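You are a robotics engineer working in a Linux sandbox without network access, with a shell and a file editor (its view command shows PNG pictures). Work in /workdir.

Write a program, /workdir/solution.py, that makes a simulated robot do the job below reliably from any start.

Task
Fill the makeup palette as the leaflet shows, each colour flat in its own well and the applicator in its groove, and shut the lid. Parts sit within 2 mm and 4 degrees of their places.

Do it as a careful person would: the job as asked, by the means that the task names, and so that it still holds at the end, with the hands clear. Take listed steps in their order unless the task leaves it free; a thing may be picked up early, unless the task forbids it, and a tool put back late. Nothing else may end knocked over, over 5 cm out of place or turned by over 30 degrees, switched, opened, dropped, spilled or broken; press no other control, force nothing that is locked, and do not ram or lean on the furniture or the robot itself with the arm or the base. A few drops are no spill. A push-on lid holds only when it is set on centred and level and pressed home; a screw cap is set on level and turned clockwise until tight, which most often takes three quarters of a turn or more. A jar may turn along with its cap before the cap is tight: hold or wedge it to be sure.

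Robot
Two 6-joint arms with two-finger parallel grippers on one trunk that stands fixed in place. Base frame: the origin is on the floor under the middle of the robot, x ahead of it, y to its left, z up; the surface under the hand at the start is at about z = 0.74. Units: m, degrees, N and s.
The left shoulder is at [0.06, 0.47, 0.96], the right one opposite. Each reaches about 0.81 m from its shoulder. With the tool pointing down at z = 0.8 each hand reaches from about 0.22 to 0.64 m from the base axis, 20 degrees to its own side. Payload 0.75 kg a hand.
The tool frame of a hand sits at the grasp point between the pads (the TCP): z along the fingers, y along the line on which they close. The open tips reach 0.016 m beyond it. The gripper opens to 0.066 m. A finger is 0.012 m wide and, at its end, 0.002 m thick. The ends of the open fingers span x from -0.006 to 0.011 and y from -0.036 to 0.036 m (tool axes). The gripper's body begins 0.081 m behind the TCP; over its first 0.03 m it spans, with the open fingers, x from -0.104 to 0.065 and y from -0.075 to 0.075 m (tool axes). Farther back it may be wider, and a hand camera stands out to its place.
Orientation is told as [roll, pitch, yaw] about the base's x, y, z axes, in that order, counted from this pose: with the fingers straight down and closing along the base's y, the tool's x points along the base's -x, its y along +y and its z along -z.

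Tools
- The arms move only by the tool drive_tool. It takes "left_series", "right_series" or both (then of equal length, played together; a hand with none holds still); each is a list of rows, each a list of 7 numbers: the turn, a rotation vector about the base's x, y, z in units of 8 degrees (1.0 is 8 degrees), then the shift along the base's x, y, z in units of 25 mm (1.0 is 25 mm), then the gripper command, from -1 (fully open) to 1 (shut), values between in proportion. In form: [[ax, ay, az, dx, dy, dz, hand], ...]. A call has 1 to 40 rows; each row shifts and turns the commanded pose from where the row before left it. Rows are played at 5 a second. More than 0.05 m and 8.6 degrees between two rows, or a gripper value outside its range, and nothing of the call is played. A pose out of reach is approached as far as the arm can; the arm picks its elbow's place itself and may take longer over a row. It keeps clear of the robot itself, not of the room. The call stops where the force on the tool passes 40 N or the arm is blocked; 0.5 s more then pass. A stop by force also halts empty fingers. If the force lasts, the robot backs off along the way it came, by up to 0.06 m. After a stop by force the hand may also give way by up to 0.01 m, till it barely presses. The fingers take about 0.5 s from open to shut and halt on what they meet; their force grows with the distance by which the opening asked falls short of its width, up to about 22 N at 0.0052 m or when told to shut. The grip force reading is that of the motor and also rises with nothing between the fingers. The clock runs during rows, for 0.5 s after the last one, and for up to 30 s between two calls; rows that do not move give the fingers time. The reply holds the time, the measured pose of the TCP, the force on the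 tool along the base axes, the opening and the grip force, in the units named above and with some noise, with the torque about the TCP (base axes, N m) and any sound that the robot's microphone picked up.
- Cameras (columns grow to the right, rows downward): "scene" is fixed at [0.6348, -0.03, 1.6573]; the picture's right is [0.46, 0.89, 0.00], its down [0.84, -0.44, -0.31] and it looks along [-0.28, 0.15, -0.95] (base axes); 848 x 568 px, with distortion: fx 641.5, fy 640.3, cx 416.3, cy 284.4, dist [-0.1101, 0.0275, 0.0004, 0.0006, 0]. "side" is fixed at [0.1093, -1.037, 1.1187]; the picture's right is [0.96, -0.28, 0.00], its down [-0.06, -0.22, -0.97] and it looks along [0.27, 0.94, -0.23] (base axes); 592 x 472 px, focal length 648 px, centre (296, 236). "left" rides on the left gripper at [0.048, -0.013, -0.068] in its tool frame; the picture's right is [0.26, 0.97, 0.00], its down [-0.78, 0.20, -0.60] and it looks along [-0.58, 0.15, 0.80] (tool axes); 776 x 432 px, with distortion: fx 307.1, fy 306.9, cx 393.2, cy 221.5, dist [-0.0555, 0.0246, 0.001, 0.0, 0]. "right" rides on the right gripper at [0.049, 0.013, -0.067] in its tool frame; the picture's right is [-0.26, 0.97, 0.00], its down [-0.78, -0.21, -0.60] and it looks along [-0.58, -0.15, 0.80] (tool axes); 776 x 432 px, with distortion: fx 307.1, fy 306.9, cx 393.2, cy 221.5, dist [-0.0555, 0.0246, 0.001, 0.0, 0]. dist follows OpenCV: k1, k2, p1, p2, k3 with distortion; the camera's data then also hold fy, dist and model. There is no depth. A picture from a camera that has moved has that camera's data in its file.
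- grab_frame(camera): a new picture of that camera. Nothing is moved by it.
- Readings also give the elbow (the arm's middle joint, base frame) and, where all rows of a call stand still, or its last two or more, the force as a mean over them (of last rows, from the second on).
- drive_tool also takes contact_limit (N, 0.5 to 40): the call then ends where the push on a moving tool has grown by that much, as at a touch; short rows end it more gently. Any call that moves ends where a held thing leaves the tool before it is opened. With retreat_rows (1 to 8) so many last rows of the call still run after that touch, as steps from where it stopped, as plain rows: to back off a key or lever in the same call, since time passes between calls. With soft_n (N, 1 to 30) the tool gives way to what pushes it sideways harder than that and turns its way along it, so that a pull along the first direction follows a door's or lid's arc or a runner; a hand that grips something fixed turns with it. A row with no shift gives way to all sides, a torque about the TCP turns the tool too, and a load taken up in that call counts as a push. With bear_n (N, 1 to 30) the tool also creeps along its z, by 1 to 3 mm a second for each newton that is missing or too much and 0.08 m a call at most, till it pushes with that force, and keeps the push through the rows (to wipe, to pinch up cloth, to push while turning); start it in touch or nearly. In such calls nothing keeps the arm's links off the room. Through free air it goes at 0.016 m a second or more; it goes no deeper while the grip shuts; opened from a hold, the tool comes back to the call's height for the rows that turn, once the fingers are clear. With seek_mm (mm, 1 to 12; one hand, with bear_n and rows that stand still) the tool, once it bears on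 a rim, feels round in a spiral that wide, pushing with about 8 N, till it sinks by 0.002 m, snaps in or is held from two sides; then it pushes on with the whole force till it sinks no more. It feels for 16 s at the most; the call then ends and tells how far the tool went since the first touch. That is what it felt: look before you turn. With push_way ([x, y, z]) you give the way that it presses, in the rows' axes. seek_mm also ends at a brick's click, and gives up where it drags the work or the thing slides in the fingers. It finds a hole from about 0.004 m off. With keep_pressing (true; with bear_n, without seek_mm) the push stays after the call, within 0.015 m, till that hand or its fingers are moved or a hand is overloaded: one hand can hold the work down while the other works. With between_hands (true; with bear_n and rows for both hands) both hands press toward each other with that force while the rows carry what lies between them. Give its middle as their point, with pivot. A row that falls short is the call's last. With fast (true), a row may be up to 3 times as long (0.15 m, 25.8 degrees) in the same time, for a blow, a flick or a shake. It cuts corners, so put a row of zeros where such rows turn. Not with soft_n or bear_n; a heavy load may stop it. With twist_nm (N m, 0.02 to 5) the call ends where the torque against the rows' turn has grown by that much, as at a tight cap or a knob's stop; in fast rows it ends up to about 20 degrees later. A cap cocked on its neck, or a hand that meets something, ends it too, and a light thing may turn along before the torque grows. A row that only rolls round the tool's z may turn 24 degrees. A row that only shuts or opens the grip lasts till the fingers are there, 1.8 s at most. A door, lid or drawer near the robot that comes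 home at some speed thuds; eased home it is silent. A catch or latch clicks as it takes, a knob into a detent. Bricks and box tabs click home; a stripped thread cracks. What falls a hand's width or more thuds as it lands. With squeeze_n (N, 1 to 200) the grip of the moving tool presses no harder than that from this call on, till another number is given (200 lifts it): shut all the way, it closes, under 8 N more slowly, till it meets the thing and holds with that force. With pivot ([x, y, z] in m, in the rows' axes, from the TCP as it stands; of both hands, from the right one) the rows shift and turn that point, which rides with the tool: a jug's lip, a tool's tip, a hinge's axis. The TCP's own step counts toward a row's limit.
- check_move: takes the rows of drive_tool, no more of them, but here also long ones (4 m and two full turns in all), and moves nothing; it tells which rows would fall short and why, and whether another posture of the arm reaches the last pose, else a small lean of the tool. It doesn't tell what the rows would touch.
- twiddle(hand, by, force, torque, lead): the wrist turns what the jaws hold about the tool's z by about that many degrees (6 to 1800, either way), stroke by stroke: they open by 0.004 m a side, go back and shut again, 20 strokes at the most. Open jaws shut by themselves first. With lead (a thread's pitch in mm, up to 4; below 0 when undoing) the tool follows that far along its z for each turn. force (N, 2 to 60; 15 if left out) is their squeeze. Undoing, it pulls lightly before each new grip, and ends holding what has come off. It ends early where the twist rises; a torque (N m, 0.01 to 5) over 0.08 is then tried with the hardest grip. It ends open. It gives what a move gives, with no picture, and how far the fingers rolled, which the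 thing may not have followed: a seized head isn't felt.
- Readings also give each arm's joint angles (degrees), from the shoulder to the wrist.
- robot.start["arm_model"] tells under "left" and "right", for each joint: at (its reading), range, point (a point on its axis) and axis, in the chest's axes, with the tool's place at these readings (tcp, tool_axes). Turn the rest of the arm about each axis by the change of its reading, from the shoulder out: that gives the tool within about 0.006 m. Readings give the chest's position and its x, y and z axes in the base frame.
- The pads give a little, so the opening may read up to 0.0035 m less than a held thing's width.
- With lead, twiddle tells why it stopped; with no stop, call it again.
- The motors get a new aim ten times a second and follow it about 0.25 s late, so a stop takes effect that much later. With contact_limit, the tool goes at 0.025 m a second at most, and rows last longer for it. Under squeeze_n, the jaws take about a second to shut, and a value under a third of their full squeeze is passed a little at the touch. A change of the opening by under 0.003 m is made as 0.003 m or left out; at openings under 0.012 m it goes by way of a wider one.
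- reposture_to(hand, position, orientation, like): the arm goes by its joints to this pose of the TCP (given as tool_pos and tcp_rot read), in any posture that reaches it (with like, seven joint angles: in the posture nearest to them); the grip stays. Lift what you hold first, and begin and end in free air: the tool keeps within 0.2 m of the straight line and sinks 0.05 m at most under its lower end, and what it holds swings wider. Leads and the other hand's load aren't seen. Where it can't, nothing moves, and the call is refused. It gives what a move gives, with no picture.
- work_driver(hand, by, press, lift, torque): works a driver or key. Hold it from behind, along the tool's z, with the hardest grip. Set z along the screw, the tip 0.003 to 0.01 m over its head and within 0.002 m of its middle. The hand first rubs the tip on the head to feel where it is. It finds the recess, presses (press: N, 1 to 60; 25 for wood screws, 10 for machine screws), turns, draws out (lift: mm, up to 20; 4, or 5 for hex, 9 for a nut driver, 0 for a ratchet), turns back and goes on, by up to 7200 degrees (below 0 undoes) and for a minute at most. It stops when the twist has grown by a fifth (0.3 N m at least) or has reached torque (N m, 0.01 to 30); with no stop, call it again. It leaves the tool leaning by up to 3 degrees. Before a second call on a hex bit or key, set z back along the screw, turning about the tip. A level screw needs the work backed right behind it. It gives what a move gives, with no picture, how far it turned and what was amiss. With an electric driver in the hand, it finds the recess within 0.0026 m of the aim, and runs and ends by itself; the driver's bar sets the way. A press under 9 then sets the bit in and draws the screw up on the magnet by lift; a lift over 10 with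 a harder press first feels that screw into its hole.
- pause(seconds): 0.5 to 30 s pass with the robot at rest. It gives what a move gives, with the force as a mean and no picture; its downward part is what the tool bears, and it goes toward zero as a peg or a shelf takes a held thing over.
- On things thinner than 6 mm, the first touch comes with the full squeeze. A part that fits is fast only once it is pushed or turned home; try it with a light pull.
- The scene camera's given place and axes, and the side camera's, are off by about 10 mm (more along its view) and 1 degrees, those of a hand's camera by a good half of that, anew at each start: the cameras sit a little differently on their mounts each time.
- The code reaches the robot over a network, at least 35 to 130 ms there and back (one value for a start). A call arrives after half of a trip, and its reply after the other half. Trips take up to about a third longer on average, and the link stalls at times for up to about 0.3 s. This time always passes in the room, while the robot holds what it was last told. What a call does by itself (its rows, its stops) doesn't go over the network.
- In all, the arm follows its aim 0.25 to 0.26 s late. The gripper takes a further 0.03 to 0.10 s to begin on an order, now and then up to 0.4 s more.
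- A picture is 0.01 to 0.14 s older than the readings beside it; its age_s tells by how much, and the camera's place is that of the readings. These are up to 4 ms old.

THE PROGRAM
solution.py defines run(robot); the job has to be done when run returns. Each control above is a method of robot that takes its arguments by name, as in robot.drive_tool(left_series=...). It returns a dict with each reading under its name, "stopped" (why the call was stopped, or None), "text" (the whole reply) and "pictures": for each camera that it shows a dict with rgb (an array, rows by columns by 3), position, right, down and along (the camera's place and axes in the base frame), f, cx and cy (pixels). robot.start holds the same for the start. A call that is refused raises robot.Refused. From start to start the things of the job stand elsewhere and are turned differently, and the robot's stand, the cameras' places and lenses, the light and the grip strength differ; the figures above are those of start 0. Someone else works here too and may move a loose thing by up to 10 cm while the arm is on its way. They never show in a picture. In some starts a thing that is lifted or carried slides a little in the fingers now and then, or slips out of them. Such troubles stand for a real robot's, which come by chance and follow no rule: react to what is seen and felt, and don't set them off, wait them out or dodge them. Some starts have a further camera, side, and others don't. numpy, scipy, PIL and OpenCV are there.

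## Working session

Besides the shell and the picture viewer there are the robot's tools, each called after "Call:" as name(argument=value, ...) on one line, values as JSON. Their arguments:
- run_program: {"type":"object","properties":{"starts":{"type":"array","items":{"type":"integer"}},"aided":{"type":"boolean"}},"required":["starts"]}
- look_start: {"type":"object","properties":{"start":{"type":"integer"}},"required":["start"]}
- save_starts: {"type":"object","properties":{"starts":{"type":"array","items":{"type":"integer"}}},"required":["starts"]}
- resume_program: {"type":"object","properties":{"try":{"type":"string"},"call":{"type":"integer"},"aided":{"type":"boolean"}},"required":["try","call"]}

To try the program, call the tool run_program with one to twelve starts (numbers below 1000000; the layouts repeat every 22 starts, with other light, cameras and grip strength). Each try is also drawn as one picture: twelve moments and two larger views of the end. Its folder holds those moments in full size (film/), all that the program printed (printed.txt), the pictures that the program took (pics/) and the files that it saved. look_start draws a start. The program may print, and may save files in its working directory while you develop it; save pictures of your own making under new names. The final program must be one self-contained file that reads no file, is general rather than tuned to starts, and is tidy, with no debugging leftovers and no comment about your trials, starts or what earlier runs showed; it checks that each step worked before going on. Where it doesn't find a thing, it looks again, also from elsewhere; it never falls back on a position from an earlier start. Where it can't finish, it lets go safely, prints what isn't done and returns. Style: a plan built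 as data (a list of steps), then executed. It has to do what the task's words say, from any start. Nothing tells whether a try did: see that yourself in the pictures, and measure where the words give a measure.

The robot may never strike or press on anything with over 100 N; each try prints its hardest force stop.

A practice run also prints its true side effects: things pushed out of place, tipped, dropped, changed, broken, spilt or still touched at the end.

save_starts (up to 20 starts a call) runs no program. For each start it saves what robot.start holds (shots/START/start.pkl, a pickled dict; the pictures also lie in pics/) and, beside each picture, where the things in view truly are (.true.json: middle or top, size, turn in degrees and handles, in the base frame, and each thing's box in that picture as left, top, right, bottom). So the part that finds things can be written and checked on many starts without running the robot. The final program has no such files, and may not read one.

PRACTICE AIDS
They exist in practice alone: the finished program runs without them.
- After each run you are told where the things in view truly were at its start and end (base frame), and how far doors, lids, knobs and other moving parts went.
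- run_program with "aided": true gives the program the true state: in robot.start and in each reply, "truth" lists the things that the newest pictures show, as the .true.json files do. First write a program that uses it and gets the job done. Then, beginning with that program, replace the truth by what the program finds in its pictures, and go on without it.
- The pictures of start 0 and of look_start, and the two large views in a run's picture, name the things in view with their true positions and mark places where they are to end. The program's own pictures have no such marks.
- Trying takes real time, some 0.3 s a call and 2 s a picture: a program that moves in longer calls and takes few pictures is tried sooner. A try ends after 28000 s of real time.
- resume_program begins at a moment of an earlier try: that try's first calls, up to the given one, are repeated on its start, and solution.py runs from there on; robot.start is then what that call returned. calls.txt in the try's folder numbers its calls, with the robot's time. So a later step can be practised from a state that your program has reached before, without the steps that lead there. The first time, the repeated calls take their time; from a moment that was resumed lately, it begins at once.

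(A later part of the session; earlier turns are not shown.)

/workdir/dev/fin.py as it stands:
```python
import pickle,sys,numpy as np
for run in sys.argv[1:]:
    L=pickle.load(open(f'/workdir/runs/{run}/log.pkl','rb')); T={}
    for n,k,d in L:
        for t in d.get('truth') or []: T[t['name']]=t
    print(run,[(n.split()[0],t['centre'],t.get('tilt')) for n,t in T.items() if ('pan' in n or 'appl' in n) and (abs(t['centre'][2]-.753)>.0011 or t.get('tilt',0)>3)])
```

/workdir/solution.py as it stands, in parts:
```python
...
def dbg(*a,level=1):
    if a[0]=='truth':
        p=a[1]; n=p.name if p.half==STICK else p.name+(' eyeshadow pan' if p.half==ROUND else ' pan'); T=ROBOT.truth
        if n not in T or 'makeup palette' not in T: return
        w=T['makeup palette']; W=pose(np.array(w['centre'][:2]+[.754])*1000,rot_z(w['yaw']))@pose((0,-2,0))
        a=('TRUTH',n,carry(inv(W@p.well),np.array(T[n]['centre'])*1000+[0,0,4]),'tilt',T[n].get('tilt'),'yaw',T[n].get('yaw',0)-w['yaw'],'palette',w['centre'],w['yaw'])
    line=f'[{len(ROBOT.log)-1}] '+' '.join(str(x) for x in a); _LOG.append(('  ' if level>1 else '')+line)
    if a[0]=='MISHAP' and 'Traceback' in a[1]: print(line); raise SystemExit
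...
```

Call:
run_program(starts=[31,32,41,23,27,37,26,40,25,29,35,42], aided=true)

```text
start 31: the program ran to its end; ended at 1107 s after 672 calls; force stops 0; side effects: none; picture: runs/024_start31/film.png
truly, at the start (base frame, m): makeup palette middle [0.492, -0.046, 0.748], turned -87.0 degrees; white eyeshadow pan middle [0.521, 0.112, 0.76], turned -93.0 degrees; yellow eyeshadow pan middle [0.466, 0.115, 0.76], turned -93.0 degrees; orange eyeshadow pan middle [0.579, 0.164, 0.76], turned -93.0 degrees; red eyeshadow pan middle [0.472, 0.225, 0.76], turned -93.0 degrees; purple eyeshadow pan middle [0.576, 0.109, 0.76], turned -93.0 degrees; blue eyeshadow pan middle [0.527, 0.222, 0.76], turned -93.0 degrees; green eyeshadow pan middle [0.469, 0.17, 0.76], turned -93.0 degrees; brown eyeshadow pan middle [0.582, 0.219, 0.76], turned -93.0 degrees; black eyeshadow pan middle [0.524, 0.167, 0.76], turned -93.0 degrees; highlighter pan middle [0.515, -0.22, 0.76], turned -87.0 degrees; blusher pan middle [0.46, -0.22, 0.76], turned -87.0 degrees; bronzer pan middle [0.57, -0.22, 0.76], turned -87.0 degrees; applicator middle [0.515, -0.285, 0.76], turned 0.0 degrees; palette lid middle [0.597, -0.04, 0.82], turned to 112.8 degrees (shut 0.0, open 115.0); blusher board middle [0.515, -0.245, 0.748], turned -90.0 degrees
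truly, at the end (base frame, m): makeup palette middle [0.497, -0.047, 0.748], turned -88.0 degrees; white eyeshadow pan middle [0.535, 0.023, 0.753], turned -111.0 degrees; yellow eyeshadow pan middle [0.537, -0.013, 0.753], turned -118.0 degrees; orange eyeshadow pan middle [0.539, -0.049, 0.753], turned -122.0 degrees; red eyeshadow pan middle [0.5, 0.021, 0.753], turned -122.0 degrees; purple eyeshadow pan middle [0.501, -0.015, 0.753], turned -106.0 degrees; blue eyeshadow pan middle [0.502, -0.051, 0.753], turned -69.0 degrees; green eyeshadow pan middle [0.463, 0.02, 0.753], turned -94.0 degrees; brown eyeshadow pan middle [0.466, -0.017, 0.753], turned -122.0 degrees; black eyeshadow pan middle [0.466, -0.053, 0.753], turned -100.0 degrees; highlighter pan middle [0.541, -0.103, 0.753], turned -87.0 degrees; blusher pan middle [0.505, -0.104, 0.753], turned -88.0 degrees; bronzer pan middle [0.469, -0.107, 0.753], turned -88.0 degrees; applicator middle [0.438, -0.05, 0.753], turned -87.0 degrees; blue towel middle [0.376, -0.786, 0.745], its own corners [[0.37, -0.841, 0.748], [0.241, -0.955, 0.743], [0.483, -0.957, 0.743], [0.529, -0.659, 0.743]], 72% lying open; blusher board middle [0.515, -0.245, 0.748], turned -90.0 degrees
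truly, parts that move: palette lid turns from 0 (shut) to 115 (open) degrees: 112.8 at the start, -0 to 115 on the way, -0 at the end
put the blue in its place: the left arm was stopped: stopped in row 15 (left hand): the held thing left the tool; the commanded pose is now the measured one
The palette is filled and shut.
calls 673 cpu 34.5

start 32: the program ran to its end; ended at 1233 s after 651 calls; force stops 0; side effects: none; picture: runs/024_start32/film.png
truly, at the start (base frame, m): makeup palette middle [0.453, -0.036, 0.748], turned 175.0 degrees; white eyeshadow pan middle [0.465, 0.11, 0.76], turned -90.0 degrees; yellow eyeshadow pan middle [0.41, 0.11, 0.76], turned -90.0 degrees; orange eyeshadow pan middle [0.52, 0.165, 0.76], turned -90.0 degrees; red eyeshadow pan middle [0.41, 0.22, 0.76], turned -90.0 degrees; purple eyeshadow pan middle [0.52, 0.11, 0.76], turned -90.0 degrees; blue eyeshadow pan middle [0.465, 0.22, 0.76], turned -90.0 degrees; green eyeshadow pan middle [0.41, 0.165, 0.76], turned -90.0 degrees; brown eyeshadow pan middle [0.52, 0.22, 0.76], turned -90.0 degrees; black eyeshadow pan middle [0.465, 0.165, 0.76], turned -90.0 degrees; highlighter pan middle [0.468, -0.214, 0.76], turned -88.0 degrees; blusher pan middle [0.413, -0.213, 0.76], turned -88.0 degrees; bronzer pan middle [0.523, -0.215, 0.76], turned -88.0 degrees; applicator middle [0.467, -0.279, 0.76], turned -1.0 degrees; palette lid middle [0.444, -0.141, 0.82], turned to 113.5 degrees (shut 0.0, open 115.0); eyeshadow board middle [0.465, 0.165, 0.748], turned -90.0 degrees
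truly, at the end (base frame, m): makeup palette middle [0.455, -0.039, 0.748], turned 176.0 degrees; white eyeshadow pan middle [0.52, -0.086, 0.753], turned -153.0 degrees; yellow eyeshadow pan middle [0.484, -0.083, 0.753], turned -74.0 degrees; orange eyeshadow pan middle [0.448, -0.08, 0.753], turned -95.0 degrees; red eyeshadow pan middle [0.522, -0.05, 0.753], turned -55.0 degrees; purple eyeshadow pan middle [0.487, -0.047, 0.753], turned -88.0 degrees; blue eyeshadow pan middle [0.451, -0.044, 0.753], turned -101.0 degrees; green eyeshadow pan middle [0.525, -0.014, 0.753], turned -75.0 degrees; brown eyeshadow pan middle [0.49, -0.012, 0.753], turned -94.0 degrees; black eyeshadow pan middle [0.454, -0.009, 0.753], turned -94.0 degrees; highlighter pan middle [0.394, -0.076, 0.753], turned -4.0 degrees; blusher pan middle [0.396, -0.041, 0.753], turned 176.0 degrees; bronzer pan middle [0.4, -0.005, 0.753], turned 176.0 degrees; applicator middle [0.46, 0.019, 0.753], turned -4.0 degrees; blusher board middle [0.468, -0.239, 0.748], turned -91.0 degrees; blue towel middle [0.326, -0.786, 0.745], its own corners [[0.32, -0.841, 0.748], [0.191, -0.955, 0.743], [0.433, -0.957, 0.743], [0.479, -0.659, 0.743]], 72% lying open
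truly, parts that move: palette lid turns from 0 (shut) to 115 (open) degrees: 113.5 at the start, -0 to 115 on the way, -0 at the end
The palette is filled and shut.
calls 652 cpu 55.2

start 41: the program ran to its end; ended at 1470 s after 843 calls; force stops 0; side effects: none; picture: runs/024_start41/film.png
truly, at the start (base frame, m): makeup palette middle [0.499, 0.045, 0.748], turned -85.0 degrees; white eyeshadow pan middle [0.526, 0.203, 0.76], turned -94.0 degrees; yellow eyeshadow pan middle [0.471, 0.207, 0.76], turned -94.0 degrees; orange eyeshadow pan middle [0.585, 0.254, 0.76], turned -94.0 degrees; red eyeshadow pan middle [0.48, 0.317, 0.76], turned -94.0 degrees; purple eyeshadow pan middle [0.581, 0.199, 0.76], turned -94.0 degrees; blue eyeshadow pan middle [0.535, 0.313, 0.76], turned -94.0 degrees; green eyeshadow pan middle [0.475, 0.262, 0.76], turned -94.0 degrees; brown eyeshadow pan middle [0.589, 0.308, 0.76], turned -94.0 degrees; black eyeshadow pan middle [0.53, 0.258, 0.76], turned -94.0 degrees; highlighter pan middle [0.527, -0.114, 0.76], turned -89.0 degrees; blusher pan middle [0.472, -0.112, 0.76], turned -89.0 degrees; bronzer pan middle [0.582, -0.115, 0.76], turned -89.0 degrees; applicator middle [0.525, -0.179, 0.76], turned -2.0 degrees; eyeshadow board middle [0.53, 0.258, 0.748], turned -94.0 degrees; palette lid middle [0.604, 0.054, 0.82], turned to 112.8 degrees (shut 0.0, open 115.0)
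truly, at the end (base frame, m): makeup palette middle [0.505, 0.04, 0.748], turned -83.0 degrees; white eyeshadow pan middle [0.539, 0.112, 0.753], turned -108.0 degrees; yellow eyeshadow pan middle [0.543, 0.077, 0.753], turned -114.0 degrees; orange eyeshadow pan middle [0.547, 0.041, 0.753], turned -121.0 degrees; red eyeshadow pan middle [0.503, 0.108, 0.753], turned -133.0 degrees; purple eyeshadow pan middle [0.507, 0.072, 0.753], turned -85.0 degrees; blue eyeshadow pan middle [0.511, 0.036, 0.753], turned -139.0 degrees; green eyeshadow pan middle [0.468, 0.104, 0.753], turned -119.0 degrees; brown eyeshadow pan middle [0.471, 0.068, 0.753], turned -162.0 degrees; black eyeshadow pan middle [0.475, 0.032, 0.753], turned -122.0 degrees; highlighter pan middle [0.553, -0.013, 0.753], turned -83.0 degrees; blusher pan middle [0.517, -0.017, 0.753], turned -84.0 degrees; bronzer pan middle [0.482, -0.02, 0.753], turned -84.0 degrees; applicator middle [0.447, 0.033, 0.753], turned 97.0 degrees; blue towel middle [0.376, -0.686, 0.745], its own corners [[0.37, -0.741, 0.748], [0.241, -0.855, 0.743], [0.483, -0.857, 0.743], [0.529, -0.559, 0.743]], 72% lying open; eyeshadow board middle [0.53, 0.258, 0.748], turned -94.0 degrees
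truly, parts that move: palette lid turns from 0 (shut) to 115 (open) degrees: 112.8 at the start, -0 to 115 on the way, -0 at the end
put the purple in its place: the purple doesn't lie flat in its well
put the brown in its place: the brown doesn't lie flat in its well
put the brown in its place: the left arm was stopped: stopped in row 7 (left hand): the held thing left the tool; the commanded pose is now the measured one
The palette is filled and shut.
calls 844 cpu 58.6

start 23: the program ran to its end; ended at 2549 s after 1380 calls; force stops 0; side effects: none; picture: runs/024_start23/film.png
truly, at the start (base frame, m): makeup palette middle [0.512, -0.095, 0.748], turned -82.0 degrees; white eyeshadow pan middle [0.54, 0.063, 0.76], turned -92.0 degrees; yellow eyeshadow pan middle [0.485, 0.065, 0.76], turned -92.0 degrees; orange eyeshadow pan middle [0.597, 0.116, 0.76], turned -92.0 degrees; red eyeshadow pan middle [0.489, 0.175, 0.76], turned -92.0 degrees; purple eyeshadow pan middle [0.595, 0.061, 0.76], turned -92.0 degrees; blue eyeshadow pan middle [0.544, 0.173, 0.76], turned -92.0 degrees; green eyeshadow pan middle [0.487, 0.12, 0.76], turned -92.0 degrees; brown eyeshadow pan middle [0.599, 0.171, 0.76], turned -92.0 degrees; black eyeshadow pan middle [0.542, 0.118, 0.76], turned -92.0 degrees; highlighter pan middle [0.525, -0.27, 0.76], turned -85.0 degrees; blusher pan middle [0.47, -0.272, 0.76], turned -85.0 degrees; bronzer pan middle [0.58, -0.268, 0.76], turned -85.0 degrees; applicator middle [0.527, -0.335, 0.76], turned 2.0 degrees; palette lid middle [0.616, -0.08, 0.82], turned to 112.8 degrees (shut 0.0, open 115.0); blusher board middle [0.526, -0.295, 0.748], turned -88.0 degrees
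truly, at the end (base frame, m): makeup palette middle [0.518, -0.092, 0.748], turned -81.0 degrees; white eyeshadow pan middle [0.548, -0.018, 0.753], turned -105.0 degrees; yellow eyeshadow pan middle [0.554, -0.055, 0.753], turned 131.0 degrees; orange eyeshadow pan middle [0.559, -0.09, 0.753], turned -159.0 degrees; red eyeshadow pan middle [0.513, -0.024, 0.753], turned -94.0 degrees; purple eyeshadow pan middle [0.518, -0.06, 0.753], turned -93.0 degrees; blue eyeshadow pan middle [0.524, -0.096, 0.753], turned -172.0 degrees; green eyeshadow pan middle [0.478, -0.03, 0.753], turned -119.0 degrees; brown eyeshadow pan middle [0.483, -0.066, 0.753], turned -161.0 degrees; black eyeshadow pan middle [0.489, -0.1, 0.753], turned -142.0 degrees; highlighter pan middle [0.568, -0.143, 0.753], turned -81.0 degrees; blusher pan middle [0.532, -0.149, 0.753], turned -81.0 degrees; bronzer pan middle [0.497, -0.154, 0.753], turned -81.0 degrees; applicator middle [0.46, -0.101, 0.753], turned -81.0 degrees; blusher board middle [0.526, -0.295, 0.748], turned -88.0 degrees
truly, parts that move: palette lid turns from 0 (shut) to 115 (open) degrees: 112.8 at the start, -0 to 115 on the way, -0 at the end
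put the yellow in its place: the yellow doesn't lie flat in its well
put the yellow in its place: the yellow doesn't lie flat in its well
put the yellow in its place: the yellow doesn't lie flat in its well
put the orange in its place: the orange doesn't lie flat in its well
put the brown in its place: the brown doesn't lie flat in its well
put the brown in its place: the brown doesn't lie flat in its well
put the black in its place: the black is not where it was
put the applicator in its place: the applicator doesn't lie flat in its well
put the applicator in its place: the applicator doesn't lie flat in its well
The palette is filled and shut.
calls 1381 cpu 138.7

start 27: the program ran to its end; ended at 948 s after 576 calls; force stops 0; side effects: none; picture: runs/024_start27/film.png
truly, at the start (base frame, m): makeup palette middle [0.487, -0.051, 0.748], turned -95.0 degrees; white eyeshadow pan middle [0.521, 0.11, 0.76], turned -85.0 degrees; yellow eyeshadow pan middle [0.467, 0.105, 0.76], turned -85.0 degrees; orange eyeshadow pan middle [0.572, 0.169, 0.76], turned -85.0 degrees; red eyeshadow pan middle [0.458, 0.215, 0.76], turned -85.0 degrees; purple eyeshadow pan middle [0.576, 0.114, 0.76], turned -85.0 degrees; blue eyeshadow pan middle [0.512, 0.219, 0.76], turned -85.0 degrees; green eyeshadow pan middle [0.462, 0.16, 0.76], turned -85.0 degrees; brown eyeshadow pan middle [0.567, 0.224, 0.76], turned -85.0 degrees; black eyeshadow pan middle [0.517, 0.164, 0.76], turned -85.0 degrees; highlighter pan middle [0.515, -0.22, 0.76], turned -87.0 degrees; blusher pan middle [0.46, -0.22, 0.76], turned -87.0 degrees; bronzer pan middle [0.57, -0.22, 0.76], turned -87.0 degrees; applicator middle [0.515, -0.285, 0.76], turned 0.0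 degrees; palette lid middle [0.591, -0.061, 0.82], turned to 112.8 degrees (shut 0.0, open 115.0); eyeshadow board middle [0.517, 0.164, 0.748], turned -85.0 degrees
truly, at the end (base frame, m): makeup palette middle [0.487, -0.053, 0.748], turned -94.0 degrees; white eyeshadow pan middle [0.533, 0.012, 0.753], turned -106.0 degrees; yellow eyeshadow pan middle [0.531, -0.024, 0.753], turned -108.0 degrees; orange eyeshadow pan middle [0.528, -0.06, 0.753], turned -132.0 degrees; red eyeshadow pan middle [0.498, 0.014, 0.753], turned -117.0 degrees; purple eyeshadow pan middle [0.495, -0.021, 0.753], turned -117.0 degrees; blue eyeshadow pan middle [0.493, -0.057, 0.753], turned -133.0 degrees; green eyeshadow pan middle [0.462, 0.017, 0.753], turned -110.0 degrees; brown eyeshadow pan middle [0.459, -0.019, 0.753], turned -124.0 degrees; black eyeshadow pan middle [0.457, -0.056, 0.753], turned -117.0 degrees; highlighter pan middle [0.525, -0.114, 0.753], turned -93.0 degrees; blusher pan middle [0.49, -0.111, 0.753], turned -93.0 degrees; bronzer pan middle [0.453, -0.109, 0.753], turned -93.0 degrees; applicator middle [0.429, -0.05, 0.753], turned -94.0 degrees; blue towel middle [0.376, -0.786, 0.745], its own corners [[0.37, -0.841, 0.748], [0.241, -0.955, 0.743], [0.483, -0.957, 0.743], [0.529, -0.659, 0.743]], 72% lying open; blusher board middle [0.515, -0.245, 0.748], turned -90.0 degrees
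truly, parts that move: palette lid turns from 0 (shut) to 115 (open) degrees: 112.8 at the start, -0 to 115 on the way, -0 at the end
The palette is filled and shut.
calls 577 cpu 30.7

start 37: the program ran to its end; ended at 1540 s after 818 calls; force stops 0; side effects: none; picture: runs/024_start37/film.png
truly, at the start (base frame, m): makeup palette middle [0.536, 0.007, 0.748], turned 79.0 degrees; white eyeshadow pan middle [0.515, 0.16, 0.76], turned -90.0 degrees; yellow eyeshadow pan middle [0.46, 0.16, 0.76], turned -90.0 degrees; orange eyeshadow pan middle [0.57, 0.215, 0.76], turned -90.0 degrees; red eyeshadow pan middle [0.46, 0.27, 0.76], turned -90.0 degrees; purple eyeshadow pan middle [0.57, 0.16, 0.76], turned -90.0 degrees; blue eyeshadow pan middle [0.515, 0.27, 0.76], turned -90.0 degrees; green eyeshadow pan middle [0.46, 0.215, 0.76], turned -90.0 degrees; brown eyeshadow pan middle [0.57, 0.27, 0.76], turned -90.0 degrees; black eyeshadow pan middle [0.515, 0.215, 0.76], turned -90.0 degrees; highlighter pan middle [0.525, -0.164, 0.76], turned -85.0 degrees; blusher pan middle [0.47, -0.166, 0.76], turned -85.0 degrees; bronzer pan middle [0.58, -0.162, 0.76], turned -85.0 degrees; applicator middle [0.527, -0.229, 0.76], turned 2.0 degrees; palette lid middle [0.432, 0.027, 0.82], turned to 113.5 degrees (shut 0.0, open 115.0); eyeshadow board middle [0.515, 0.215, 0.748], turned -90.0 degrees
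truly, at the end (base frame, m): makeup palette middle [0.42, 0.007, 0.748], turned 82.0 degrees; white eyeshadow pan middle [0.369, -0.055, 0.753], turned -104.0 degrees; yellow eyeshadow pan middle [0.374, -0.02, 0.753], turned -98.0 degrees; orange eyeshadow pan middle [0.379, 0.016, 0.753], turned -159.0 degrees; red eyeshadow pan middle [0.405, -0.06, 0.753], turned -82.0 degrees; purple eyeshadow pan middle [0.409, -0.025, 0.753], turned -119.0 degrees; blue eyeshadow pan middle [0.415, 0.011, 0.753], turned -132.0 degrees; green eyeshadow pan middle [0.44, -0.065, 0.753], turned -89.0 degrees; brown eyeshadow pan middle [0.445, -0.029, 0.753], turned -110.0 degrees; black eyeshadow pan middle [0.451, 0.006, 0.753], turned -98.0 degrees; highlighter pan middle [0.386, 0.07, 0.753], turned -98.0 degrees; blusher pan middle [0.422, 0.065, 0.753], turned -98.0 degrees; bronzer pan middle [0.458, 0.061, 0.753], turned -98.0 degrees; applicator middle [0.478, -0.001, 0.753], turned -97.0 degrees; blue towel middle [0.376, -0.736, 0.745], its own corners [[0.37, -0.791, 0.748], [0.241, -0.905, 0.743], [0.483, -0.907, 0.743], [0.529, -0.609, 0.743]], 72% lying open; eyeshadow board middle [0.515, 0.215, 0.748], turned -90.0 degrees
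truly, parts that move: palette lid turns from 0 (shut) to 115 (open) degrees: 113.5 at the start, 0 to 115 on the way, -0 at the end
put the highlighter in its place: the highlighter is not where it was
put the highlighter in its place: the highlighter is not where it was
The palette is filled and shut.
calls 819 cpu 73.3

start 26: the program ran to its end; ended at 1184 s after 652 calls; force stops 0; side effects: none; picture: runs/024_start26/film.png
truly, at the start (base frame, m): makeup palette middle [0.478, -0.127, 0.748], turned -171.0 degrees; white eyeshadow pan middle [0.465, 0.01, 0.76], turned -90.0 degrees; yellow eyeshadow pan middle [0.41, 0.01, 0.76], turned -90.0 degrees; orange eyeshadow pan middle [0.52, 0.065, 0.76], turned -90.0 degrees; red eyeshadow pan middle [0.41, 0.12, 0.76], turned -90.0 degrees; purple eyeshadow pan middle [0.52, 0.01, 0.76], turned -90.0 degrees; blue eyeshadow pan middle [0.465, 0.12, 0.76], turned -90.0 degrees; green eyeshadow pan middle [0.41, 0.065, 0.76], turned -90.0 degrees; brown eyeshadow pan middle [0.52, 0.12, 0.76], turned -90.0 degrees; black eyeshadow pan middle [0.465, 0.065, 0.76], turned -90.0 degrees; highlighter pan middle [0.464, -0.307, 0.76], turned -85.0 degrees; blusher pan middle [0.409, -0.31, 0.76], turned -85.0 degrees; bronzer pan middle [0.519, -0.305, 0.76], turned -85.0 degrees; applicator middle [0.467, -0.372, 0.76], turned 2.0 degrees; eyeshadow board middle [0.465, 0.065, 0.748], turned -90.0 degrees; palette lid middle [0.494, -0.232, 0.82], turned to 113.5 degrees (shut 0.0, open 115.0)
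truly, at the end (base frame, m): makeup palette middle [0.48, -0.126, 0.748], turned -170.0 degrees; white eyeshadow pan middle [0.554, -0.155, 0.753], turned -145.0 degrees; yellow eyeshadow pan middle [0.518, -0.161, 0.753], turned -139.0 degrees; orange eyeshadow pan middle [0.483, -0.168, 0.753], turned -179.0 degrees; red eyeshadow pan middle [0.549, -0.12, 0.753], turned -130.0 degrees; purple eyeshadow pan middle [0.513, -0.126, 0.753], turned -111.0 degrees; blue eyeshadow pan middle [0.478, -0.131, 0.753], turned -131.0 degrees; green eyeshadow pan middle [0.543, -0.084, 0.753], turned -110.0 degrees; brown eyeshadow pan middle [0.507, -0.09, 0.753], turned -71.0 degrees; black eyeshadow pan middle [0.471, -0.096, 0.753], turned -118.0 degrees; highlighter pan middle [0.43, -0.177, 0.753], turned 9.0 degrees; blusher pan middle [0.424, -0.141, 0.753], turned 10.0 degrees; bronzer pan middle [0.418, -0.106, 0.753], turned 10.0 degrees; applicator middle [0.47, -0.068, 0.753], turned -170.0 degrees; blusher board middle [0.465, -0.332, 0.748], turned -88.0 degrees; heater plug middle [0.604, -0.41, 0.748], turned 90.0 degrees
truly, parts that move: palette lid turns from 0 (shut) to 115 (open) degrees: 113.5 at the start, -0 to 115 on the way, -0 at the end
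The palette is filled and shut.
calls 653 cpu 46.4

start 40: the program ran to its end; ended at 1439 s after 859 calls; force stops 0; side effects: none; picture: runs/024_start40/film.png
truly, at the start (base frame, m): makeup palette middle [0.446, -0.162, 0.748], turned -88.0 degrees; white eyeshadow pan middle [0.486, 0.011, 0.76], turned -87.0 degrees; yellow eyeshadow pan middle [0.431, 0.007, 0.76], turned -87.0 degrees; orange eyeshadow pan middle [0.538, 0.069, 0.76], turned -87.0 degrees; red eyeshadow pan middle [0.425, 0.117, 0.76], turned -87.0 degrees; purple eyeshadow pan middle [0.541, 0.014, 0.76], turned -87.0 degrees; blue eyeshadow pan middle [0.48, 0.12, 0.76], turned -87.0 degrees; green eyeshadow pan middle [0.428, 0.062, 0.76], turned -87.0 degrees; brown eyeshadow pan middle [0.535, 0.124, 0.76], turned -87.0 degrees; black eyeshadow pan middle [0.483, 0.066, 0.76], turned -87.0 degrees; highlighter pan middle [0.465, -0.32, 0.76], turned -87.0 degrees; blusher pan middle [0.41, -0.32, 0.76], turned -87.0 degrees; bronzer pan middle [0.52, -0.32, 0.76], turned -87.0 degrees; applicator middle [0.465, -0.385, 0.76], turned 0.0 degrees; palette lid middle [0.551, -0.159, 0.82], turned to 112.8 degrees (shut 0.0, open 115.0); blusher board middle [0.465, -0.345, 0.748], turned -90.0 degrees
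truly, at the end (base frame, m): makeup palette middle [0.456, -0.158, 0.748], turned -88.0 degrees; white eyeshadow pan middle [0.496, -0.089, 0.753], turned -85.0 degrees; yellow eyeshadow pan middle [0.497, -0.125, 0.753], turned -103.0 degrees; orange eyeshadow pan middle [0.498, -0.161, 0.753], turned -143.0 degrees; red eyeshadow pan middle [0.46, -0.09, 0.753], turned -73.0 degrees; purple eyeshadow pan middle [0.461, -0.125, 0.753], turned -103.0 degrees; blue eyeshadow pan middle [0.461, -0.161, 0.753], turned -125.0 degrees; green eyeshadow pan middle [0.423, -0.091, 0.753], turned -78.0 degrees; brown eyeshadow pan middle [0.425, -0.127, 0.753], turned -124.0 degrees; black eyeshadow pan middle [0.426, -0.163, 0.753], turned -124.0 degrees; highlighter pan middle [0.499, -0.214, 0.753], turned -88.0 degrees; blusher pan middle [0.463, -0.216, 0.753], turned -88.0 degrees; bronzer pan middle [0.428, -0.216, 0.753], turned -88.0 degrees; applicator middle [0.398, -0.16, 0.753], turned 92.0 degrees; blusher board middle [0.465, -0.345, 0.748], turned -90.0 degrees; heater plug middle [0.604, -0.41, 0.748], turned 90.0 degrees
truly, parts that move: palette lid turns from 0 (shut) to 115 (open) degrees: 112.8 at the start, -0 to 115 on the way, -0 at the end
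put the white in its place: the fingers don't get round the white
put the red in its place: the red doesn't go into its well
The palette is filled and shut.
calls 860 cpu 45.6

start 25: the program ran to its end; ended at 1480 s after 821 calls; force stops 0; side effects: none; picture: runs/024_start25/film.png
truly, at the start (base frame, m): makeup palette middle [0.507, -0.055, 0.748], turned -95.0 degrees; white eyeshadow pan middle [0.515, 0.11, 0.76], turned -90.0 degrees; yellow eyeshadow pan middle [0.46, 0.11, 0.76], turned -90.0 degrees; orange eyeshadow pan middle [0.57, 0.165, 0.76], turned -90.0 degrees; red eyeshadow pan middle [0.46, 0.22, 0.76], turned -90.0 degrees; purple eyeshadow pan middle [0.57, 0.11, 0.76], turned -90.0 degrees; blue eyeshadow pan middle [0.515, 0.22, 0.76], turned -90.0 degrees; green eyeshadow pan middle [0.46, 0.165, 0.76], turned -90.0 degrees; brown eyeshadow pan middle [0.57, 0.22, 0.76], turned -90.0 degrees; black eyeshadow pan middle [0.515, 0.165, 0.76], turned -90.0 degrees; highlighter pan middle [0.529, -0.217, 0.76], turned -86.0 degrees; blusher pan middle [0.474, -0.218, 0.76], turned -86.0 degrees; bronzer pan middle [0.584, -0.216, 0.76], turned -86.0 degrees; applicator middle [0.53, -0.282, 0.76], turned 1.0 degrees; eyeshadow board middle [0.515, 0.165, 0.748], turned -90.0 degrees; palette lid middle [0.611, -0.064, 0.82], turned to 112.8 degrees (shut 0.0, open 115.0)
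truly, at the end (base frame, m): makeup palette middle [0.514, -0.06, 0.748], turned -94.0 degrees; white eyeshadow pan middle [0.56, 0.005, 0.753], turned -114.0 degrees; yellow eyeshadow pan middle [0.558, -0.031, 0.753], turned -126.0 degrees; orange eyeshadow pan middle [0.554, -0.067, 0.753], turned -132.0 degrees; red eyeshadow pan middle [0.524, 0.008, 0.753], turned -115.0 degrees; purple eyeshadow pan middle [0.522, -0.028, 0.753], turned -121.0 degrees; blue eyeshadow pan middle [0.519, -0.064, 0.753], turned -150.0 degrees; green eyeshadow pan middle [0.489, 0.011, 0.753], turned -115.0 degrees; brown eyeshadow pan middle [0.486, -0.026, 0.753], turned -130.0 degrees; black eyeshadow pan middle [0.483, -0.061, 0.753], turned -123.0 degrees; highlighter pan middle [0.551, -0.12, 0.753], turned -94.0 degrees; blusher pan middle [0.515, -0.118, 0.753], turned -94.0 degrees; bronzer pan middle [0.479, -0.115, 0.753], turned -94.0 degrees; applicator middle [0.455, -0.056, 0.753], turned -94.0 degrees; blue towel middle [0.376, -0.786, 0.745], its own corners [[0.37, -0.841, 0.748], [0.241, -0.955, 0.743], [0.483, -0.957, 0.743], [0.529, -0.659, 0.743]], 72% lying open; blusher board middle [0.529, -0.242, 0.748], turned -89.0 degrees
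truly, parts that move: palette lid turns from 0 (shut) to 115 (open) degrees: 112.8 at the start, -0 to 115 on the way, -0 at the end
put the blue in its place: the blue doesn't lie flat in its well
put the applicator in its place: the applicator doesn't lie flat in its well
The palette is filled and shut.
calls 822 cpu 59.8

start 29: the program ran to its end; ended at 1236 s after 683 calls; force stops 0; side effects: none; picture: runs/024_start29/film.png
truly, at the start (base frame, m): makeup palette middle [0.503, -0.092, 0.748], turned -97.0 degrees; white eyeshadow pan middle [0.515, 0.06, 0.76], turned -90.0 degrees; yellow eyeshadow pan middle [0.46, 0.06, 0.76], turned -90.0 degrees; orange eyeshadow pan middle [0.57, 0.115, 0.76], turned -90.0 degrees; red eyeshadow pan middle [0.46, 0.17, 0.76], turned -90.0 degrees; purple eyeshadow pan middle [0.57, 0.06, 0.76], turned -90.0 degrees; blue eyeshadow pan middle [0.515, 0.17, 0.76], turned -90.0 degrees; green eyeshadow pan middle [0.46, 0.115, 0.76], turned -90.0 degrees; brown eyeshadow pan middle [0.57, 0.17, 0.76], turned -90.0 degrees; black eyeshadow pan middle [0.515, 0.115, 0.76], turned -90.0 degrees; highlighter pan middle [0.522, -0.262, 0.76], turned -82.0 degrees; blusher pan middle [0.468, -0.267, 0.76], turned -82.0 degrees; bronzer pan middle [0.577, -0.257, 0.76], turned -82.0 degrees; applicator middle [0.528, -0.327, 0.76], turned 5.0 degrees; eyeshadow board middle [0.515, 0.115, 0.748], turned -90.0 degrees; palette lid middle [0.607, -0.105, 0.82], turned to 112.8 degrees (shut 0.0, open 115.0)
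truly, at the end (base frame, m): makeup palette middle [0.509, -0.09, 0.748], turned -96.0 degrees; white eyeshadow pan middle [0.558, -0.026, 0.753], turned -109.0 degrees; yellow eyeshadow pan middle [0.554, -0.063, 0.753], turned -123.0 degrees; orange eyeshadow pan middle [0.551, -0.098, 0.753], turned -163.0 degrees; red eyeshadow pan middle [0.522, -0.023, 0.753], turned -75.0 degrees; purple eyeshadow pan middle [0.518, -0.059, 0.753], turned -87.0 degrees; blue eyeshadow pan middle [0.515, -0.095, 0.753], turned -138.0 degrees; green eyeshadow pan middle [0.486, -0.019, 0.753], turned -108.0 degrees; brown eyeshadow pan middle [0.483, -0.054, 0.753], turned -123.0 degrees; black eyeshadow pan middle [0.479, -0.09, 0.753], turned -122.0 degrees; highlighter pan middle [0.544, -0.152, 0.753], turned -96.0 degrees; blusher pan middle [0.509, -0.147, 0.753], turned -96.0 degrees; bronzer pan middle [0.473, -0.144, 0.753], turned -96.0 degrees; applicator middle [0.451, -0.083, 0.753], turned -96.0 degrees; blusher board middle [0.525, -0.287, 0.748], turned -85.0 degrees
truly, parts that move: palette lid turns from 0 (shut) to 115 (open) degrees: 112.8 at the start, -0 to 115 on the way, -0 at the end
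The palette is filled and shut.
calls 684 cpu 55.3

start 35: the program ran to its end; ended at 1437 s after 823 calls; force stops 0; side effects: none; picture: runs/024_start35/film.png
truly, at the start (base frame, m): makeup palette middle [0.492, -0.038, 0.748], turned -96.0 degrees; white eyeshadow pan middle [0.515, 0.11, 0.76], turned -90.0 degrees; yellow eyeshadow pan middle [0.46, 0.11, 0.76], turned -90.0 degrees; orange eyeshadow pan middle [0.57, 0.165, 0.76], turned -90.0 degrees; red eyeshadow pan middle [0.46, 0.22, 0.76], turned -90.0 degrees; purple eyeshadow pan middle [0.57, 0.11, 0.76], turned -90.0 degrees; blue eyeshadow pan middle [0.515, 0.22, 0.76], turned -90.0 degrees; green eyeshadow pan middle [0.46, 0.165, 0.76], turned -90.0 degrees; brown eyeshadow pan middle [0.57, 0.22, 0.76], turned -90.0 degrees; black eyeshadow pan middle [0.515, 0.165, 0.76], turned -90.0 degrees; highlighter pan middle [0.515, -0.22, 0.76], turned -87.0 degrees; blusher pan middle [0.46, -0.22, 0.76], turned -87.0 degrees; bronzer pan middle [0.57, -0.22, 0.76], turned -87.0 degrees; applicator middle [0.515, -0.285, 0.76], turned 0.0 degrees; eyeshadow board middle [0.515, 0.165, 0.748], turned -90.0 degrees; palette leaflet middle [0.751, 0.102, 0.873], turned -97.0 degrees
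truly, at the end (base frame, m): makeup palette middle [0.496, -0.038, 0.748], turned -96.0 degrees; white eyeshadow pan middle [0.544, 0.025, 0.753], turned -109.0 degrees; yellow eyeshadow pan middle [0.541, -0.011, 0.753], turned -113.0 degrees; orange eyeshadow pan middle [0.537, -0.046, 0.753], turned -127.0 degrees; red eyeshadow pan middle [0.509, 0.03, 0.753], turned -100.0 degrees; purple eyeshadow pan middle [0.505, -0.007, 0.753], turned -108.0 degrees; blue eyeshadow pan middle [0.501, -0.042, 0.753], turned -140.0 degrees; green eyeshadow pan middle [0.473, 0.033, 0.753], turned -106.0 degrees; brown eyeshadow pan middle [0.469, -0.003, 0.753], turned -117.0 degrees; black eyeshadow pan middle [0.465, -0.039, 0.753], turned -100.0 degrees; highlighter pan middle [0.531, -0.101, 0.753], turned -96.0 degrees; blusher pan middle [0.496, -0.096, 0.753], turned -96.0 degrees; bronzer pan middle [0.459, -0.092, 0.753], turned -95.0 degrees; applicator middle [0.437, -0.032, 0.753], turned -96.0 degrees; blue towel middle [0.376, -0.786, 0.745], its own corners [[0.37, -0.841, 0.748], [0.241, -0.955, 0.743], [0.483, -0.957, 0.743], [0.529, -0.659, 0.743]], 72% lying open; blusher board middle [0.515, -0.245, 0.748], turned -90.0 degrees
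truly, parts that move: palette lid turns from 0 (shut) to 115 (open) degrees: 112.8 at the start, -0 to 115 on the way, -0 at the end
put the red in its place: the left arm was stopped: stopped in row 11 (left hand): the held thing left the tool; the commanded pose is now the measured one
put the red in its place: the fingers don't get round the red
put the green in its place: the green doesn't lie flat in its well
put the black in its place: the left arm was stopped: stopped in row 6 (left hand): the held thing left the tool; the commanded pose is now the measured one
put the applicator in its place: the fingers don't get round the applicator
The palette is filled and shut.
calls 824 cpu 71.7

start 42: the program ran to its end; ended at 1565 s after 905 calls; force stops 0; side effects: none; picture: runs/024_start42/film.png
truly, at the start (base frame, m): makeup palette middle [0.488, -0.111, 0.748], turned -91.0 degrees; white eyeshadow pan middle [0.515, 0.06, 0.76], turned -90.0 degrees; yellow eyeshadow pan middle [0.46, 0.06, 0.76], turned -90.0 degrees; orange eyeshadow pan middle [0.57, 0.115, 0.76], turned -90.0 degrees; red eyeshadow pan middle [0.46, 0.17, 0.76], turned -90.0 degrees; purple eyeshadow pan middle [0.57, 0.06, 0.76], turned -90.0 degrees; blue eyeshadow pan middle [0.515, 0.17, 0.76], turned -90.0 degrees; green eyeshadow pan middle [0.46, 0.115, 0.76], turned -90.0 degrees; brown eyeshadow pan middle [0.57, 0.17, 0.76], turned -90.0 degrees; black eyeshadow pan middle [0.515, 0.115, 0.76], turned -90.0 degrees; highlighter pan middle [0.515, -0.27, 0.76], turned -87.0 degrees; blusher pan middle [0.46, -0.27, 0.76], turned -87.0 degrees; bronzer pan middle [0.57, -0.27, 0.76], turned -87.0 degrees; applicator middle [0.515, -0.335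, 0.76], turned 0.0 degrees; eyeshadow board middle [0.515, 0.115, 0.748], turned -90.0 degrees; palette lid middle [0.593, -0.112, 0.82], turned to 112.8 degrees (shut 0.0, open 115.0)
truly, at the end (base frame, m): makeup palette middle [0.496, -0.11, 0.748], turned -88.0 degrees; white eyeshadow pan middle [0.535, -0.041, 0.753], turned -114.0 degrees; yellow eyeshadow pan middle [0.536, -0.077, 0.753], turned -104.0 degrees; orange eyeshadow pan middle [0.538, -0.113, 0.753], turned -137.0 degrees; red eyeshadow pan middle [0.499, -0.043, 0.753], turned -78.0 degrees; purple eyeshadow pan middle [0.5, -0.078, 0.753], turned -90.0 degrees; blue eyeshadow pan middle [0.501, -0.114, 0.753], turned -81.0 degrees; green eyeshadow pan middle [0.463, -0.044, 0.753], turned -88.0 degrees; brown eyeshadow pan middle [0.464, -0.079, 0.753], turned -138.0 degrees; black eyeshadow pan middle [0.466, -0.115, 0.753], turned -137.0 degrees; highlighter pan middle [0.539, -0.167, 0.753], turned -88.0 degrees; blusher pan middle [0.503, -0.169, 0.753], turned -89.0 degrees; bronzer pan middle [0.467, -0.169, 0.753], turned -88.0 degrees; applicator middle [0.437, -0.112, 0.753], turned -88.0 degrees; blusher board middle [0.515, -0.295, 0.748], turned -90.0 degrees
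truly, parts that move: palette lid turns from 0 (shut) to 115 (open) degrees: 112.8 at the start, -0 to 115 on the way, -0 at the end
put the yellow in its place: the yellow doesn't lie flat in its well
put the green in its place: the green doesn't lie flat in its well
The palette is filled and shut.
calls 906 cpu 74.7
```

```bash
cd /workdir; cat > final.py <<'EOF'
import glob,re
src=''.join(open(f).read() for f in sorted(glob.glob('src/[a-z]_*.py')))
out=''.join(l for l in src.splitlines(True) if not l.lstrip().startswith('dbg('))
assert 'dbg' not in out and 'ROBOT' not in out and '_tb' not in out
open('solution.py','w').write(out); compile(out,'solution.py','exec')
print(len(out.splitlines()),'lines; over 120:',sum(len(l)>120 for l in out.splitlines()),'max',max(map(len,out.splitlines())))
EOF
python3 final.py; python3 -m pyflakes solution.py 2>&1 | head; python3 dev/fin.py $(cd runs; ls -d 024_*); grep -v "^  " runs/024_start23/debug.txt | grep -v TEXT | sed -n 25,140p | cut -c1-230
```

```text
1677 lines; over 120: 21 max 132
python3.13: No module named pyflakes
024_start23 []
024_start25 []
024_start26 []
024_start27 []
024_start29 []
024_start31 []
024_start32 []
024_start35 []
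024_start37 []
024_start40 []
024_start41 []
024_start42 []
[112] MISHAP Mishap("the yellow doesn't lie flat in its well")
[117] lie yellow 1.0 76 [ 0.14  0.98  2.22 11.02 -1.08 -0.01] highest 4.7
[117] TRUTH yellow eyeshadow pan [-0.2   1.91  5.  ] tilt 12 yaw -41.0 palette [0.512, -0.096, 0.748] -82.0
[120] scene palette 0.97 [ 0.96 -0.08 -0.15  0.07 -0.    0.11]
[120] black None
[120] grasp yellow right [ 1. 26.  8.] [  1.  26. 330.] 1.5 [390. -80. 748.]
[140] grip [-0.43 -0.88 -0.11] now [ 0.25 -1.03 -0.94] width 24.7
[156] set down [ 0.87 -0.71 -0.61]
[158] grasp yellow right [ 1. 34. 10.] [ 1. 34.  8.] 0.7 [550.35 -56.1  756.93]
[175] grip [ 0.9  -0.26  0.25] now [ 0.56  0.68 -0.06] width 24.7
[189] pressed: free 3.9 at [ 0.39  0.42 -3.46]
[189] TRUTH yellow eyeshadow pan [-0.2   1.91  6.  ] tilt 9 yaw -82.0 palette [0.512, -0.096, 0.748] -82.0
[191] at release: [ 0.41  0.34 -3.76]
[191] TRUTH yellow eyeshadow pan [-0.2   1.91  6.  ] tilt 11 yaw -80.0 palette [0.512, -0.096, 0.748] -82.0
[197] lie yellow 1.0 76 [-0.03  1.21  2.41 12.86 -0.78 -0.01] highest 5.3
[197] TRUTH yellow eyeshadow pan [-0.2   1.91  6.  ] tilt 12 yaw -80.0 palette [0.512, -0.096, 0.748] -82.0
[197] MISHAP Mishap("the yellow doesn't lie flat in its well")
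[202] lie yellow 1.0 76 [-0.02  1.23  2.34 12.11 -0.16  0.02] highest 5.1
[202] TRUTH yellow eyeshadow pan [-0.2   1.91  6.  ] tilt 12 yaw -80.0 palette [0.512, -0.096, 0.748] -82.0
[205] scene palette 0.97 [ 1.04 -0.16 -0.25  0.1  -0.05  0.07]
[205] grasp yellow right [ 1. 26.  8.] [  1.  26. 330.] 1.5 [390. -80. 748.]
[223] grip [ 0.66 -1.18  0.06] now [ 0.76 -1.75  0.05] width 25.0
[236] set down [ 0.22 -0.2   0.19]
[238] grasp yellow right [ 1. 34. 10.] [ 1. 34.  8.] 0.7 [550.62 -55.9  757.01]
[256] grip [ 0.47 -0.01 -0.4 ] now [ 0.49 -0.21 -0.49] width 24.7
[272] pressed: free 4.3 at [ 0.91  0.74 -3.7 ]
[272] TRUTH yellow eyeshadow pan [-0.34  0.92  5.  ] tilt 10 yaw 242.0 palette [0.513, -0.095, 0.748] -82.0
[274] at release: [ 1.45  0.46 -3.52]
[274] TRUTH yellow eyeshadow pan [-0.34  0.92  6.  ] tilt 10 yaw 243.0 palette [0.513, -0.095, 0.748] -82.0
[280] lie yellow 1.0 76 [ 0.05  1.04  2.39 10.83 -0.6  -0.02] highest 4.8
[280] TRUTH yellow eyeshadow pan [-0.2   1.91  5.  ] tilt 12 yaw 243.0 palette [0.513, -0.095, 0.748] -82.0
[280] MISHAP Mishap("the yellow doesn't lie flat in its well")
[285] lie yellow 1.0 76 [ 0.06  1.03  2.3  11.11 -0.72  0.01] highest 4.8
[285] TRUTH yellow eyeshadow pan [-0.2   1.91  5.  ] tilt 12 yaw 243.0 palette [0.513, -0.095, 0.748] -82.0
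[288] scene palette 0.97 [ 0.86 -0.07 -0.42 -0.01 -0.06 -0.  ]
[288] grasp yellow right [ 1. 26.  8.] [  1.  26. 330.] 1.5 [390. -60. 748.]
[308] grip [-0.77  0.17  0.09] now [-0.85 -0.7  -0.2 ] width 24.7
[321] set down [ 0.8  -0.18 -0.76]
[323] grasp yellow right [ 1. 34. 10.] [ 1. 34.  8.] 0.7 [551.67 -55.41 757.06]
[338] grip [ 0.69  0.98 -0.08] now [ 0.56  1.83 -0.09] width 24.7
[353] pressed: free 3.9 at [ 0.39  1.19 -1.44]
[353] TRUTH yellow eyeshadow pan [-1.19  2.05  7.  ] tilt 2 yaw 204.0 palette [0.513, -0.095, 0.748] -82.0
[355] at release: [-0.35 -0.59 -3.83]
[355] TRUTH yellow eyeshadow pan [-0.34  0.92  5.  ] tilt 10 yaw 206.0 palette [0.513, -0.095, 0.748] -82.0
[361] lie yellow 1.0 76 [ 0.2   0.14  0.04 -1.21 -0.54  0.  ] highest 0.3
[361] TRUTH yellow eyeshadow pan [0.65 0.78 3.  ] tilt 0 yaw 212.0 palette [0.513, -0.094, 0.748] -82.0
[364] scene palette 1.0 [ 1.06  0.04 -0.22 -0.01  0.01  0.03]
[364] grasp orange left [  1.  26. 350.] [  1.  26. 320.] 0.5 [390. -60. 748.]
[381] again [-0.26 -0.09  1.88]
[392] grip [ 0.83 -1.13  0.08] now [ 0.68 -0.58 -0.04] width 24.7
[411] set down [ 0.89 -2.15  0.71]
[413] grasp orange right [ 1. 26. 10.] [ 1. 26.  8.] 0.7 [556.93 -90.09 756.9 ]
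[433] grip [-0.16 -1.21 -0.46] now [ 0.55 -0.68 -0.25] width 24.7
[453] pressed: free 4.0 at [ 0.59  0.11 -3.31]
[453] TRUTH orange eyeshadow pan [0.   0.86 6.  ] tilt 9 yaw -42.0 palette [0.514, -0.094, 0.748] -82.0
[455] at release: [ 1.88  0.02 -2.37]
[455] TRUTH orange eyeshadow pan [0.14 1.85 7.  ] tilt 12 yaw -42.0 palette [0.514, -0.094, 0.748] -82.0
[461] lie orange 1.0 76 [-0.12  1.81  2.59 14.79  0.25  0.01] highest 5.9
[461] TRUTH orange eyeshadow pan [-0.85  1.99  6.  ] tilt 14 yaw -42.0 palette [0.514, -0.094, 0.748] -82.0
[461] MISHAP Mishap("the orange doesn't lie flat in its well")
[466] lie orange 1.0 76 [-0.12  1.86  2.65 14.28 -0.23  0.  ] highest 5.9
[466] TRUTH orange eyeshadow pan [-0.85  1.99  6.  ] tilt 14 yaw -42.0 palette [0.514, -0.094, 0.748] -82.0
[469] scene palette 0.98 [ 0.98 -0.02 -0.26 -0.02 -0.05  0.03]
[469] grasp orange right [ 1. 34.  8.] [  1.  34. 330.] 1.5 [390. -80. 748.]
[489] grip [ 0.37  1.28 -0.26] now [-0.27  1.77 -0.8 ] width 24.8
[507] set down [ 1.83 -1.96 -0.35]
[509] grasp orange right [ 1. 26. 10.] [ 1. 26.  8.] 0.6 [557.16 -90.03 756.9 ]
[526] grip [-0.21  0.46  0.48] now [-0.06  1.97  0.58] width 24.7
[540] pressed: free 3.2 at [-1.84 -0.86 -2.74]
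[540] TRUTH orange eyeshadow pan [-0.27 -1.12  5.  ] tilt 1 yaw -85.0 palette [0.514, -0.094, 0.748] -82.0
[542] at release: [-1.32 -1.16 -3.39]
[542] TRUTH orange eyeshadow pan [ 0.86 -0.27  5.  ] tilt 1 yaw -84.0 palette [0.514, -0.094, 0.748] -82.0
[548] lie orange 1.0 76 [ 0.36 -0.25  0.08 -0.29  0.38 -0.  ] highest 0.2
[548] TRUTH orange eyeshadow pan [ 0.86 -0.27  3.  ] tilt 0 yaw -78.0 palette [0.514, -0.092, 0.748] -82.0
[548] grasp red left [  1.  34. 290.] [  1.  34. -72.] 1.0 [511.68 -22.56 757.19]
[567] grip [ 0.04  0.04 -0.45] now [-0.06  0.46 -0.76] width 24.7
[582] pressed: free 4.6 at [-0.23  0.57 -4.39]
[582] TRUTH red eyeshadow pan [ 0.11 -0.5   4.  ] tilt 1 yaw -13.0 palette [0.514, -0.092, 0.748] -82.0
[583] at release: [ 0.61  0.36 -4.28]
[583] TRUTH red eyeshadow pan [0.24 0.49 4.  ] tilt 1 yaw -13.0 palette [0.514, -0.092, 0.748] -82.0
[589] lie red 1.0 76 [-0.23  0.52 -0.16 -0.16  0.2  -0.  ] highest -0.1
[589] TRUTH red eyeshadow pan [0.24 0.49 3.  ] tilt 0 yaw -13.0 palette [0.514, -0.092, 0.748] -82.0
[589] grasp purple left [  1.  40. 300.] [  1.  40. -62.] 2.0 [517.2  -59.13 756.87]
[604] grip [ 0.84 -0.65 -0.1 ] now [ 0.89 -1.51  1.03] width 24.7
[615] pressed: free 2.8 at [-0.73  0.14 -2.75]
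[615] TRUTH purple eyeshadow pan [ 0.45 -0.56  6.  ] tilt 0 yaw -11.0 palette [0.514, -0.092, 0.748] -82.0
[617] at release: [-0.82 -0.57 -2.31]
[617] TRUTH purple eyeshadow pan [ 0.45 -0.56  6.  ] tilt 1 yaw -12.0 palette [0.514, -0.092, 0.748] -82.0
[623] lie purple 1.0 76 [ 0.14 -0.27  0.24 -0.22 -0.45  0.  ] highest 0.4
[623] TRUTH purple eyeshadow pan [ 0.45 -0.56  3.  ] tilt 0 yaw -12.0 palette [0.514, -0.092, 0.748] -82.0
[626] scene palette 1.0 [-0.07 -0.36 -0.25 -0.08  0.01  0.09]
[626] grasp blue left [  1.  26. 260.] [  1.  26. 220.] 0.3 [330.  20. 748.]
[644] grip [ 0.46 -0.12  0.4 ] now [ 1.2  -0.52  1.1 ] width 24.7
[661] set down [ 1.75 -1.71  0.22]
[663] grasp blue right [  1.  26. 130.] [ 1. 26. 88.] 0.3 [522.46 -94.66 756.76]
[685] grip [-0.15  0.48  0.17] now [-0.64 -0.78 -1.43] width 24.7
[700] pressed: free 5.2 at [ 0.09 -0.69 -3.7 ]
[700] TRUTH blue eyeshadow pan [-0.05  0.51  5.  ] tilt 8 yaw -91.0 palette [0.514, -0.092, 0.748] -82.0
[702] at release: [-0.9  -1.52 -5.68]
[702] TRUTH blue eyeshadow pan [-0.19 -0.48  3.  ] tilt 0 yaw -90.0 palette [0.514, -0.093, 0.748] -82.0
[708] lie blue 1.0 76 [ 0.39 -0.46  0.33 -1.04  1.34 -0.  ] highest 0.7
[708] TRUTH blue eyeshadow pan [ 0.8  -0.62  3.  ] tilt 0 yaw -90.0 palette [0.515, -0.092, 0.748] -82.0
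[708] grasp green left [ 1. 34. -0.] [  1.  34. -22.] 0.6 [477.47 -27.94 757.27]
[730] grip [0.   0.43 0.2 ] now [0.2  0.97 0.29] width 24.5
[743] pressed: free 3.5 at [-0.14  0.46 -3.28]
[743] TRUTH green eyeshadow pan [0.19 0.15 5.  ] tilt 0 yaw -32.0 palette [0.515, -0.092, 0.748] -82.0
[745] at release: [-0.31 -0.28 -3.09]
[745] TRUTH green eyeshadow pan [1.18 0.01 5.  ] tilt 1 yaw -38.0 palette [0.515, -0.092, 0.748] -82.0
[751] lie green 1.0 76 [ 0.34  0.43  0.11 -1.46  0.27  0.  ] highest 0.4
[751] TRUTH green eyeshadow pan [1.18 0.01 3.  ] tilt 0 yaw -38.0 palette [0.515, -0.092, 0.748] -82.0
[751] grasp brown left [ 1. 34. -0.] [  1.  34. -42.] 0.8 [482.51 -63.72 757.51]
[771] grip [-0.69  0.04  0.17] now [-1.11 -0.17 -0.14] width 24.5
[786] pressed: free 4.0 at [ 1.72 -2.31 -2.77]
[786] TRUTH brown eyeshadow pan [1.66 0.94 6.  ] tilt 7 yaw -52.0 palette [0.516, -0.093, 0.748] -82.0
[788] at release: [ 2.42 -1.38 -4.35]
[788] TRUTH brown eyeshadow pan [2.93 2.78 6.  ] tilt 14 yaw -60.0 palette [0.516, -0.093, 0.748] -82.0
```

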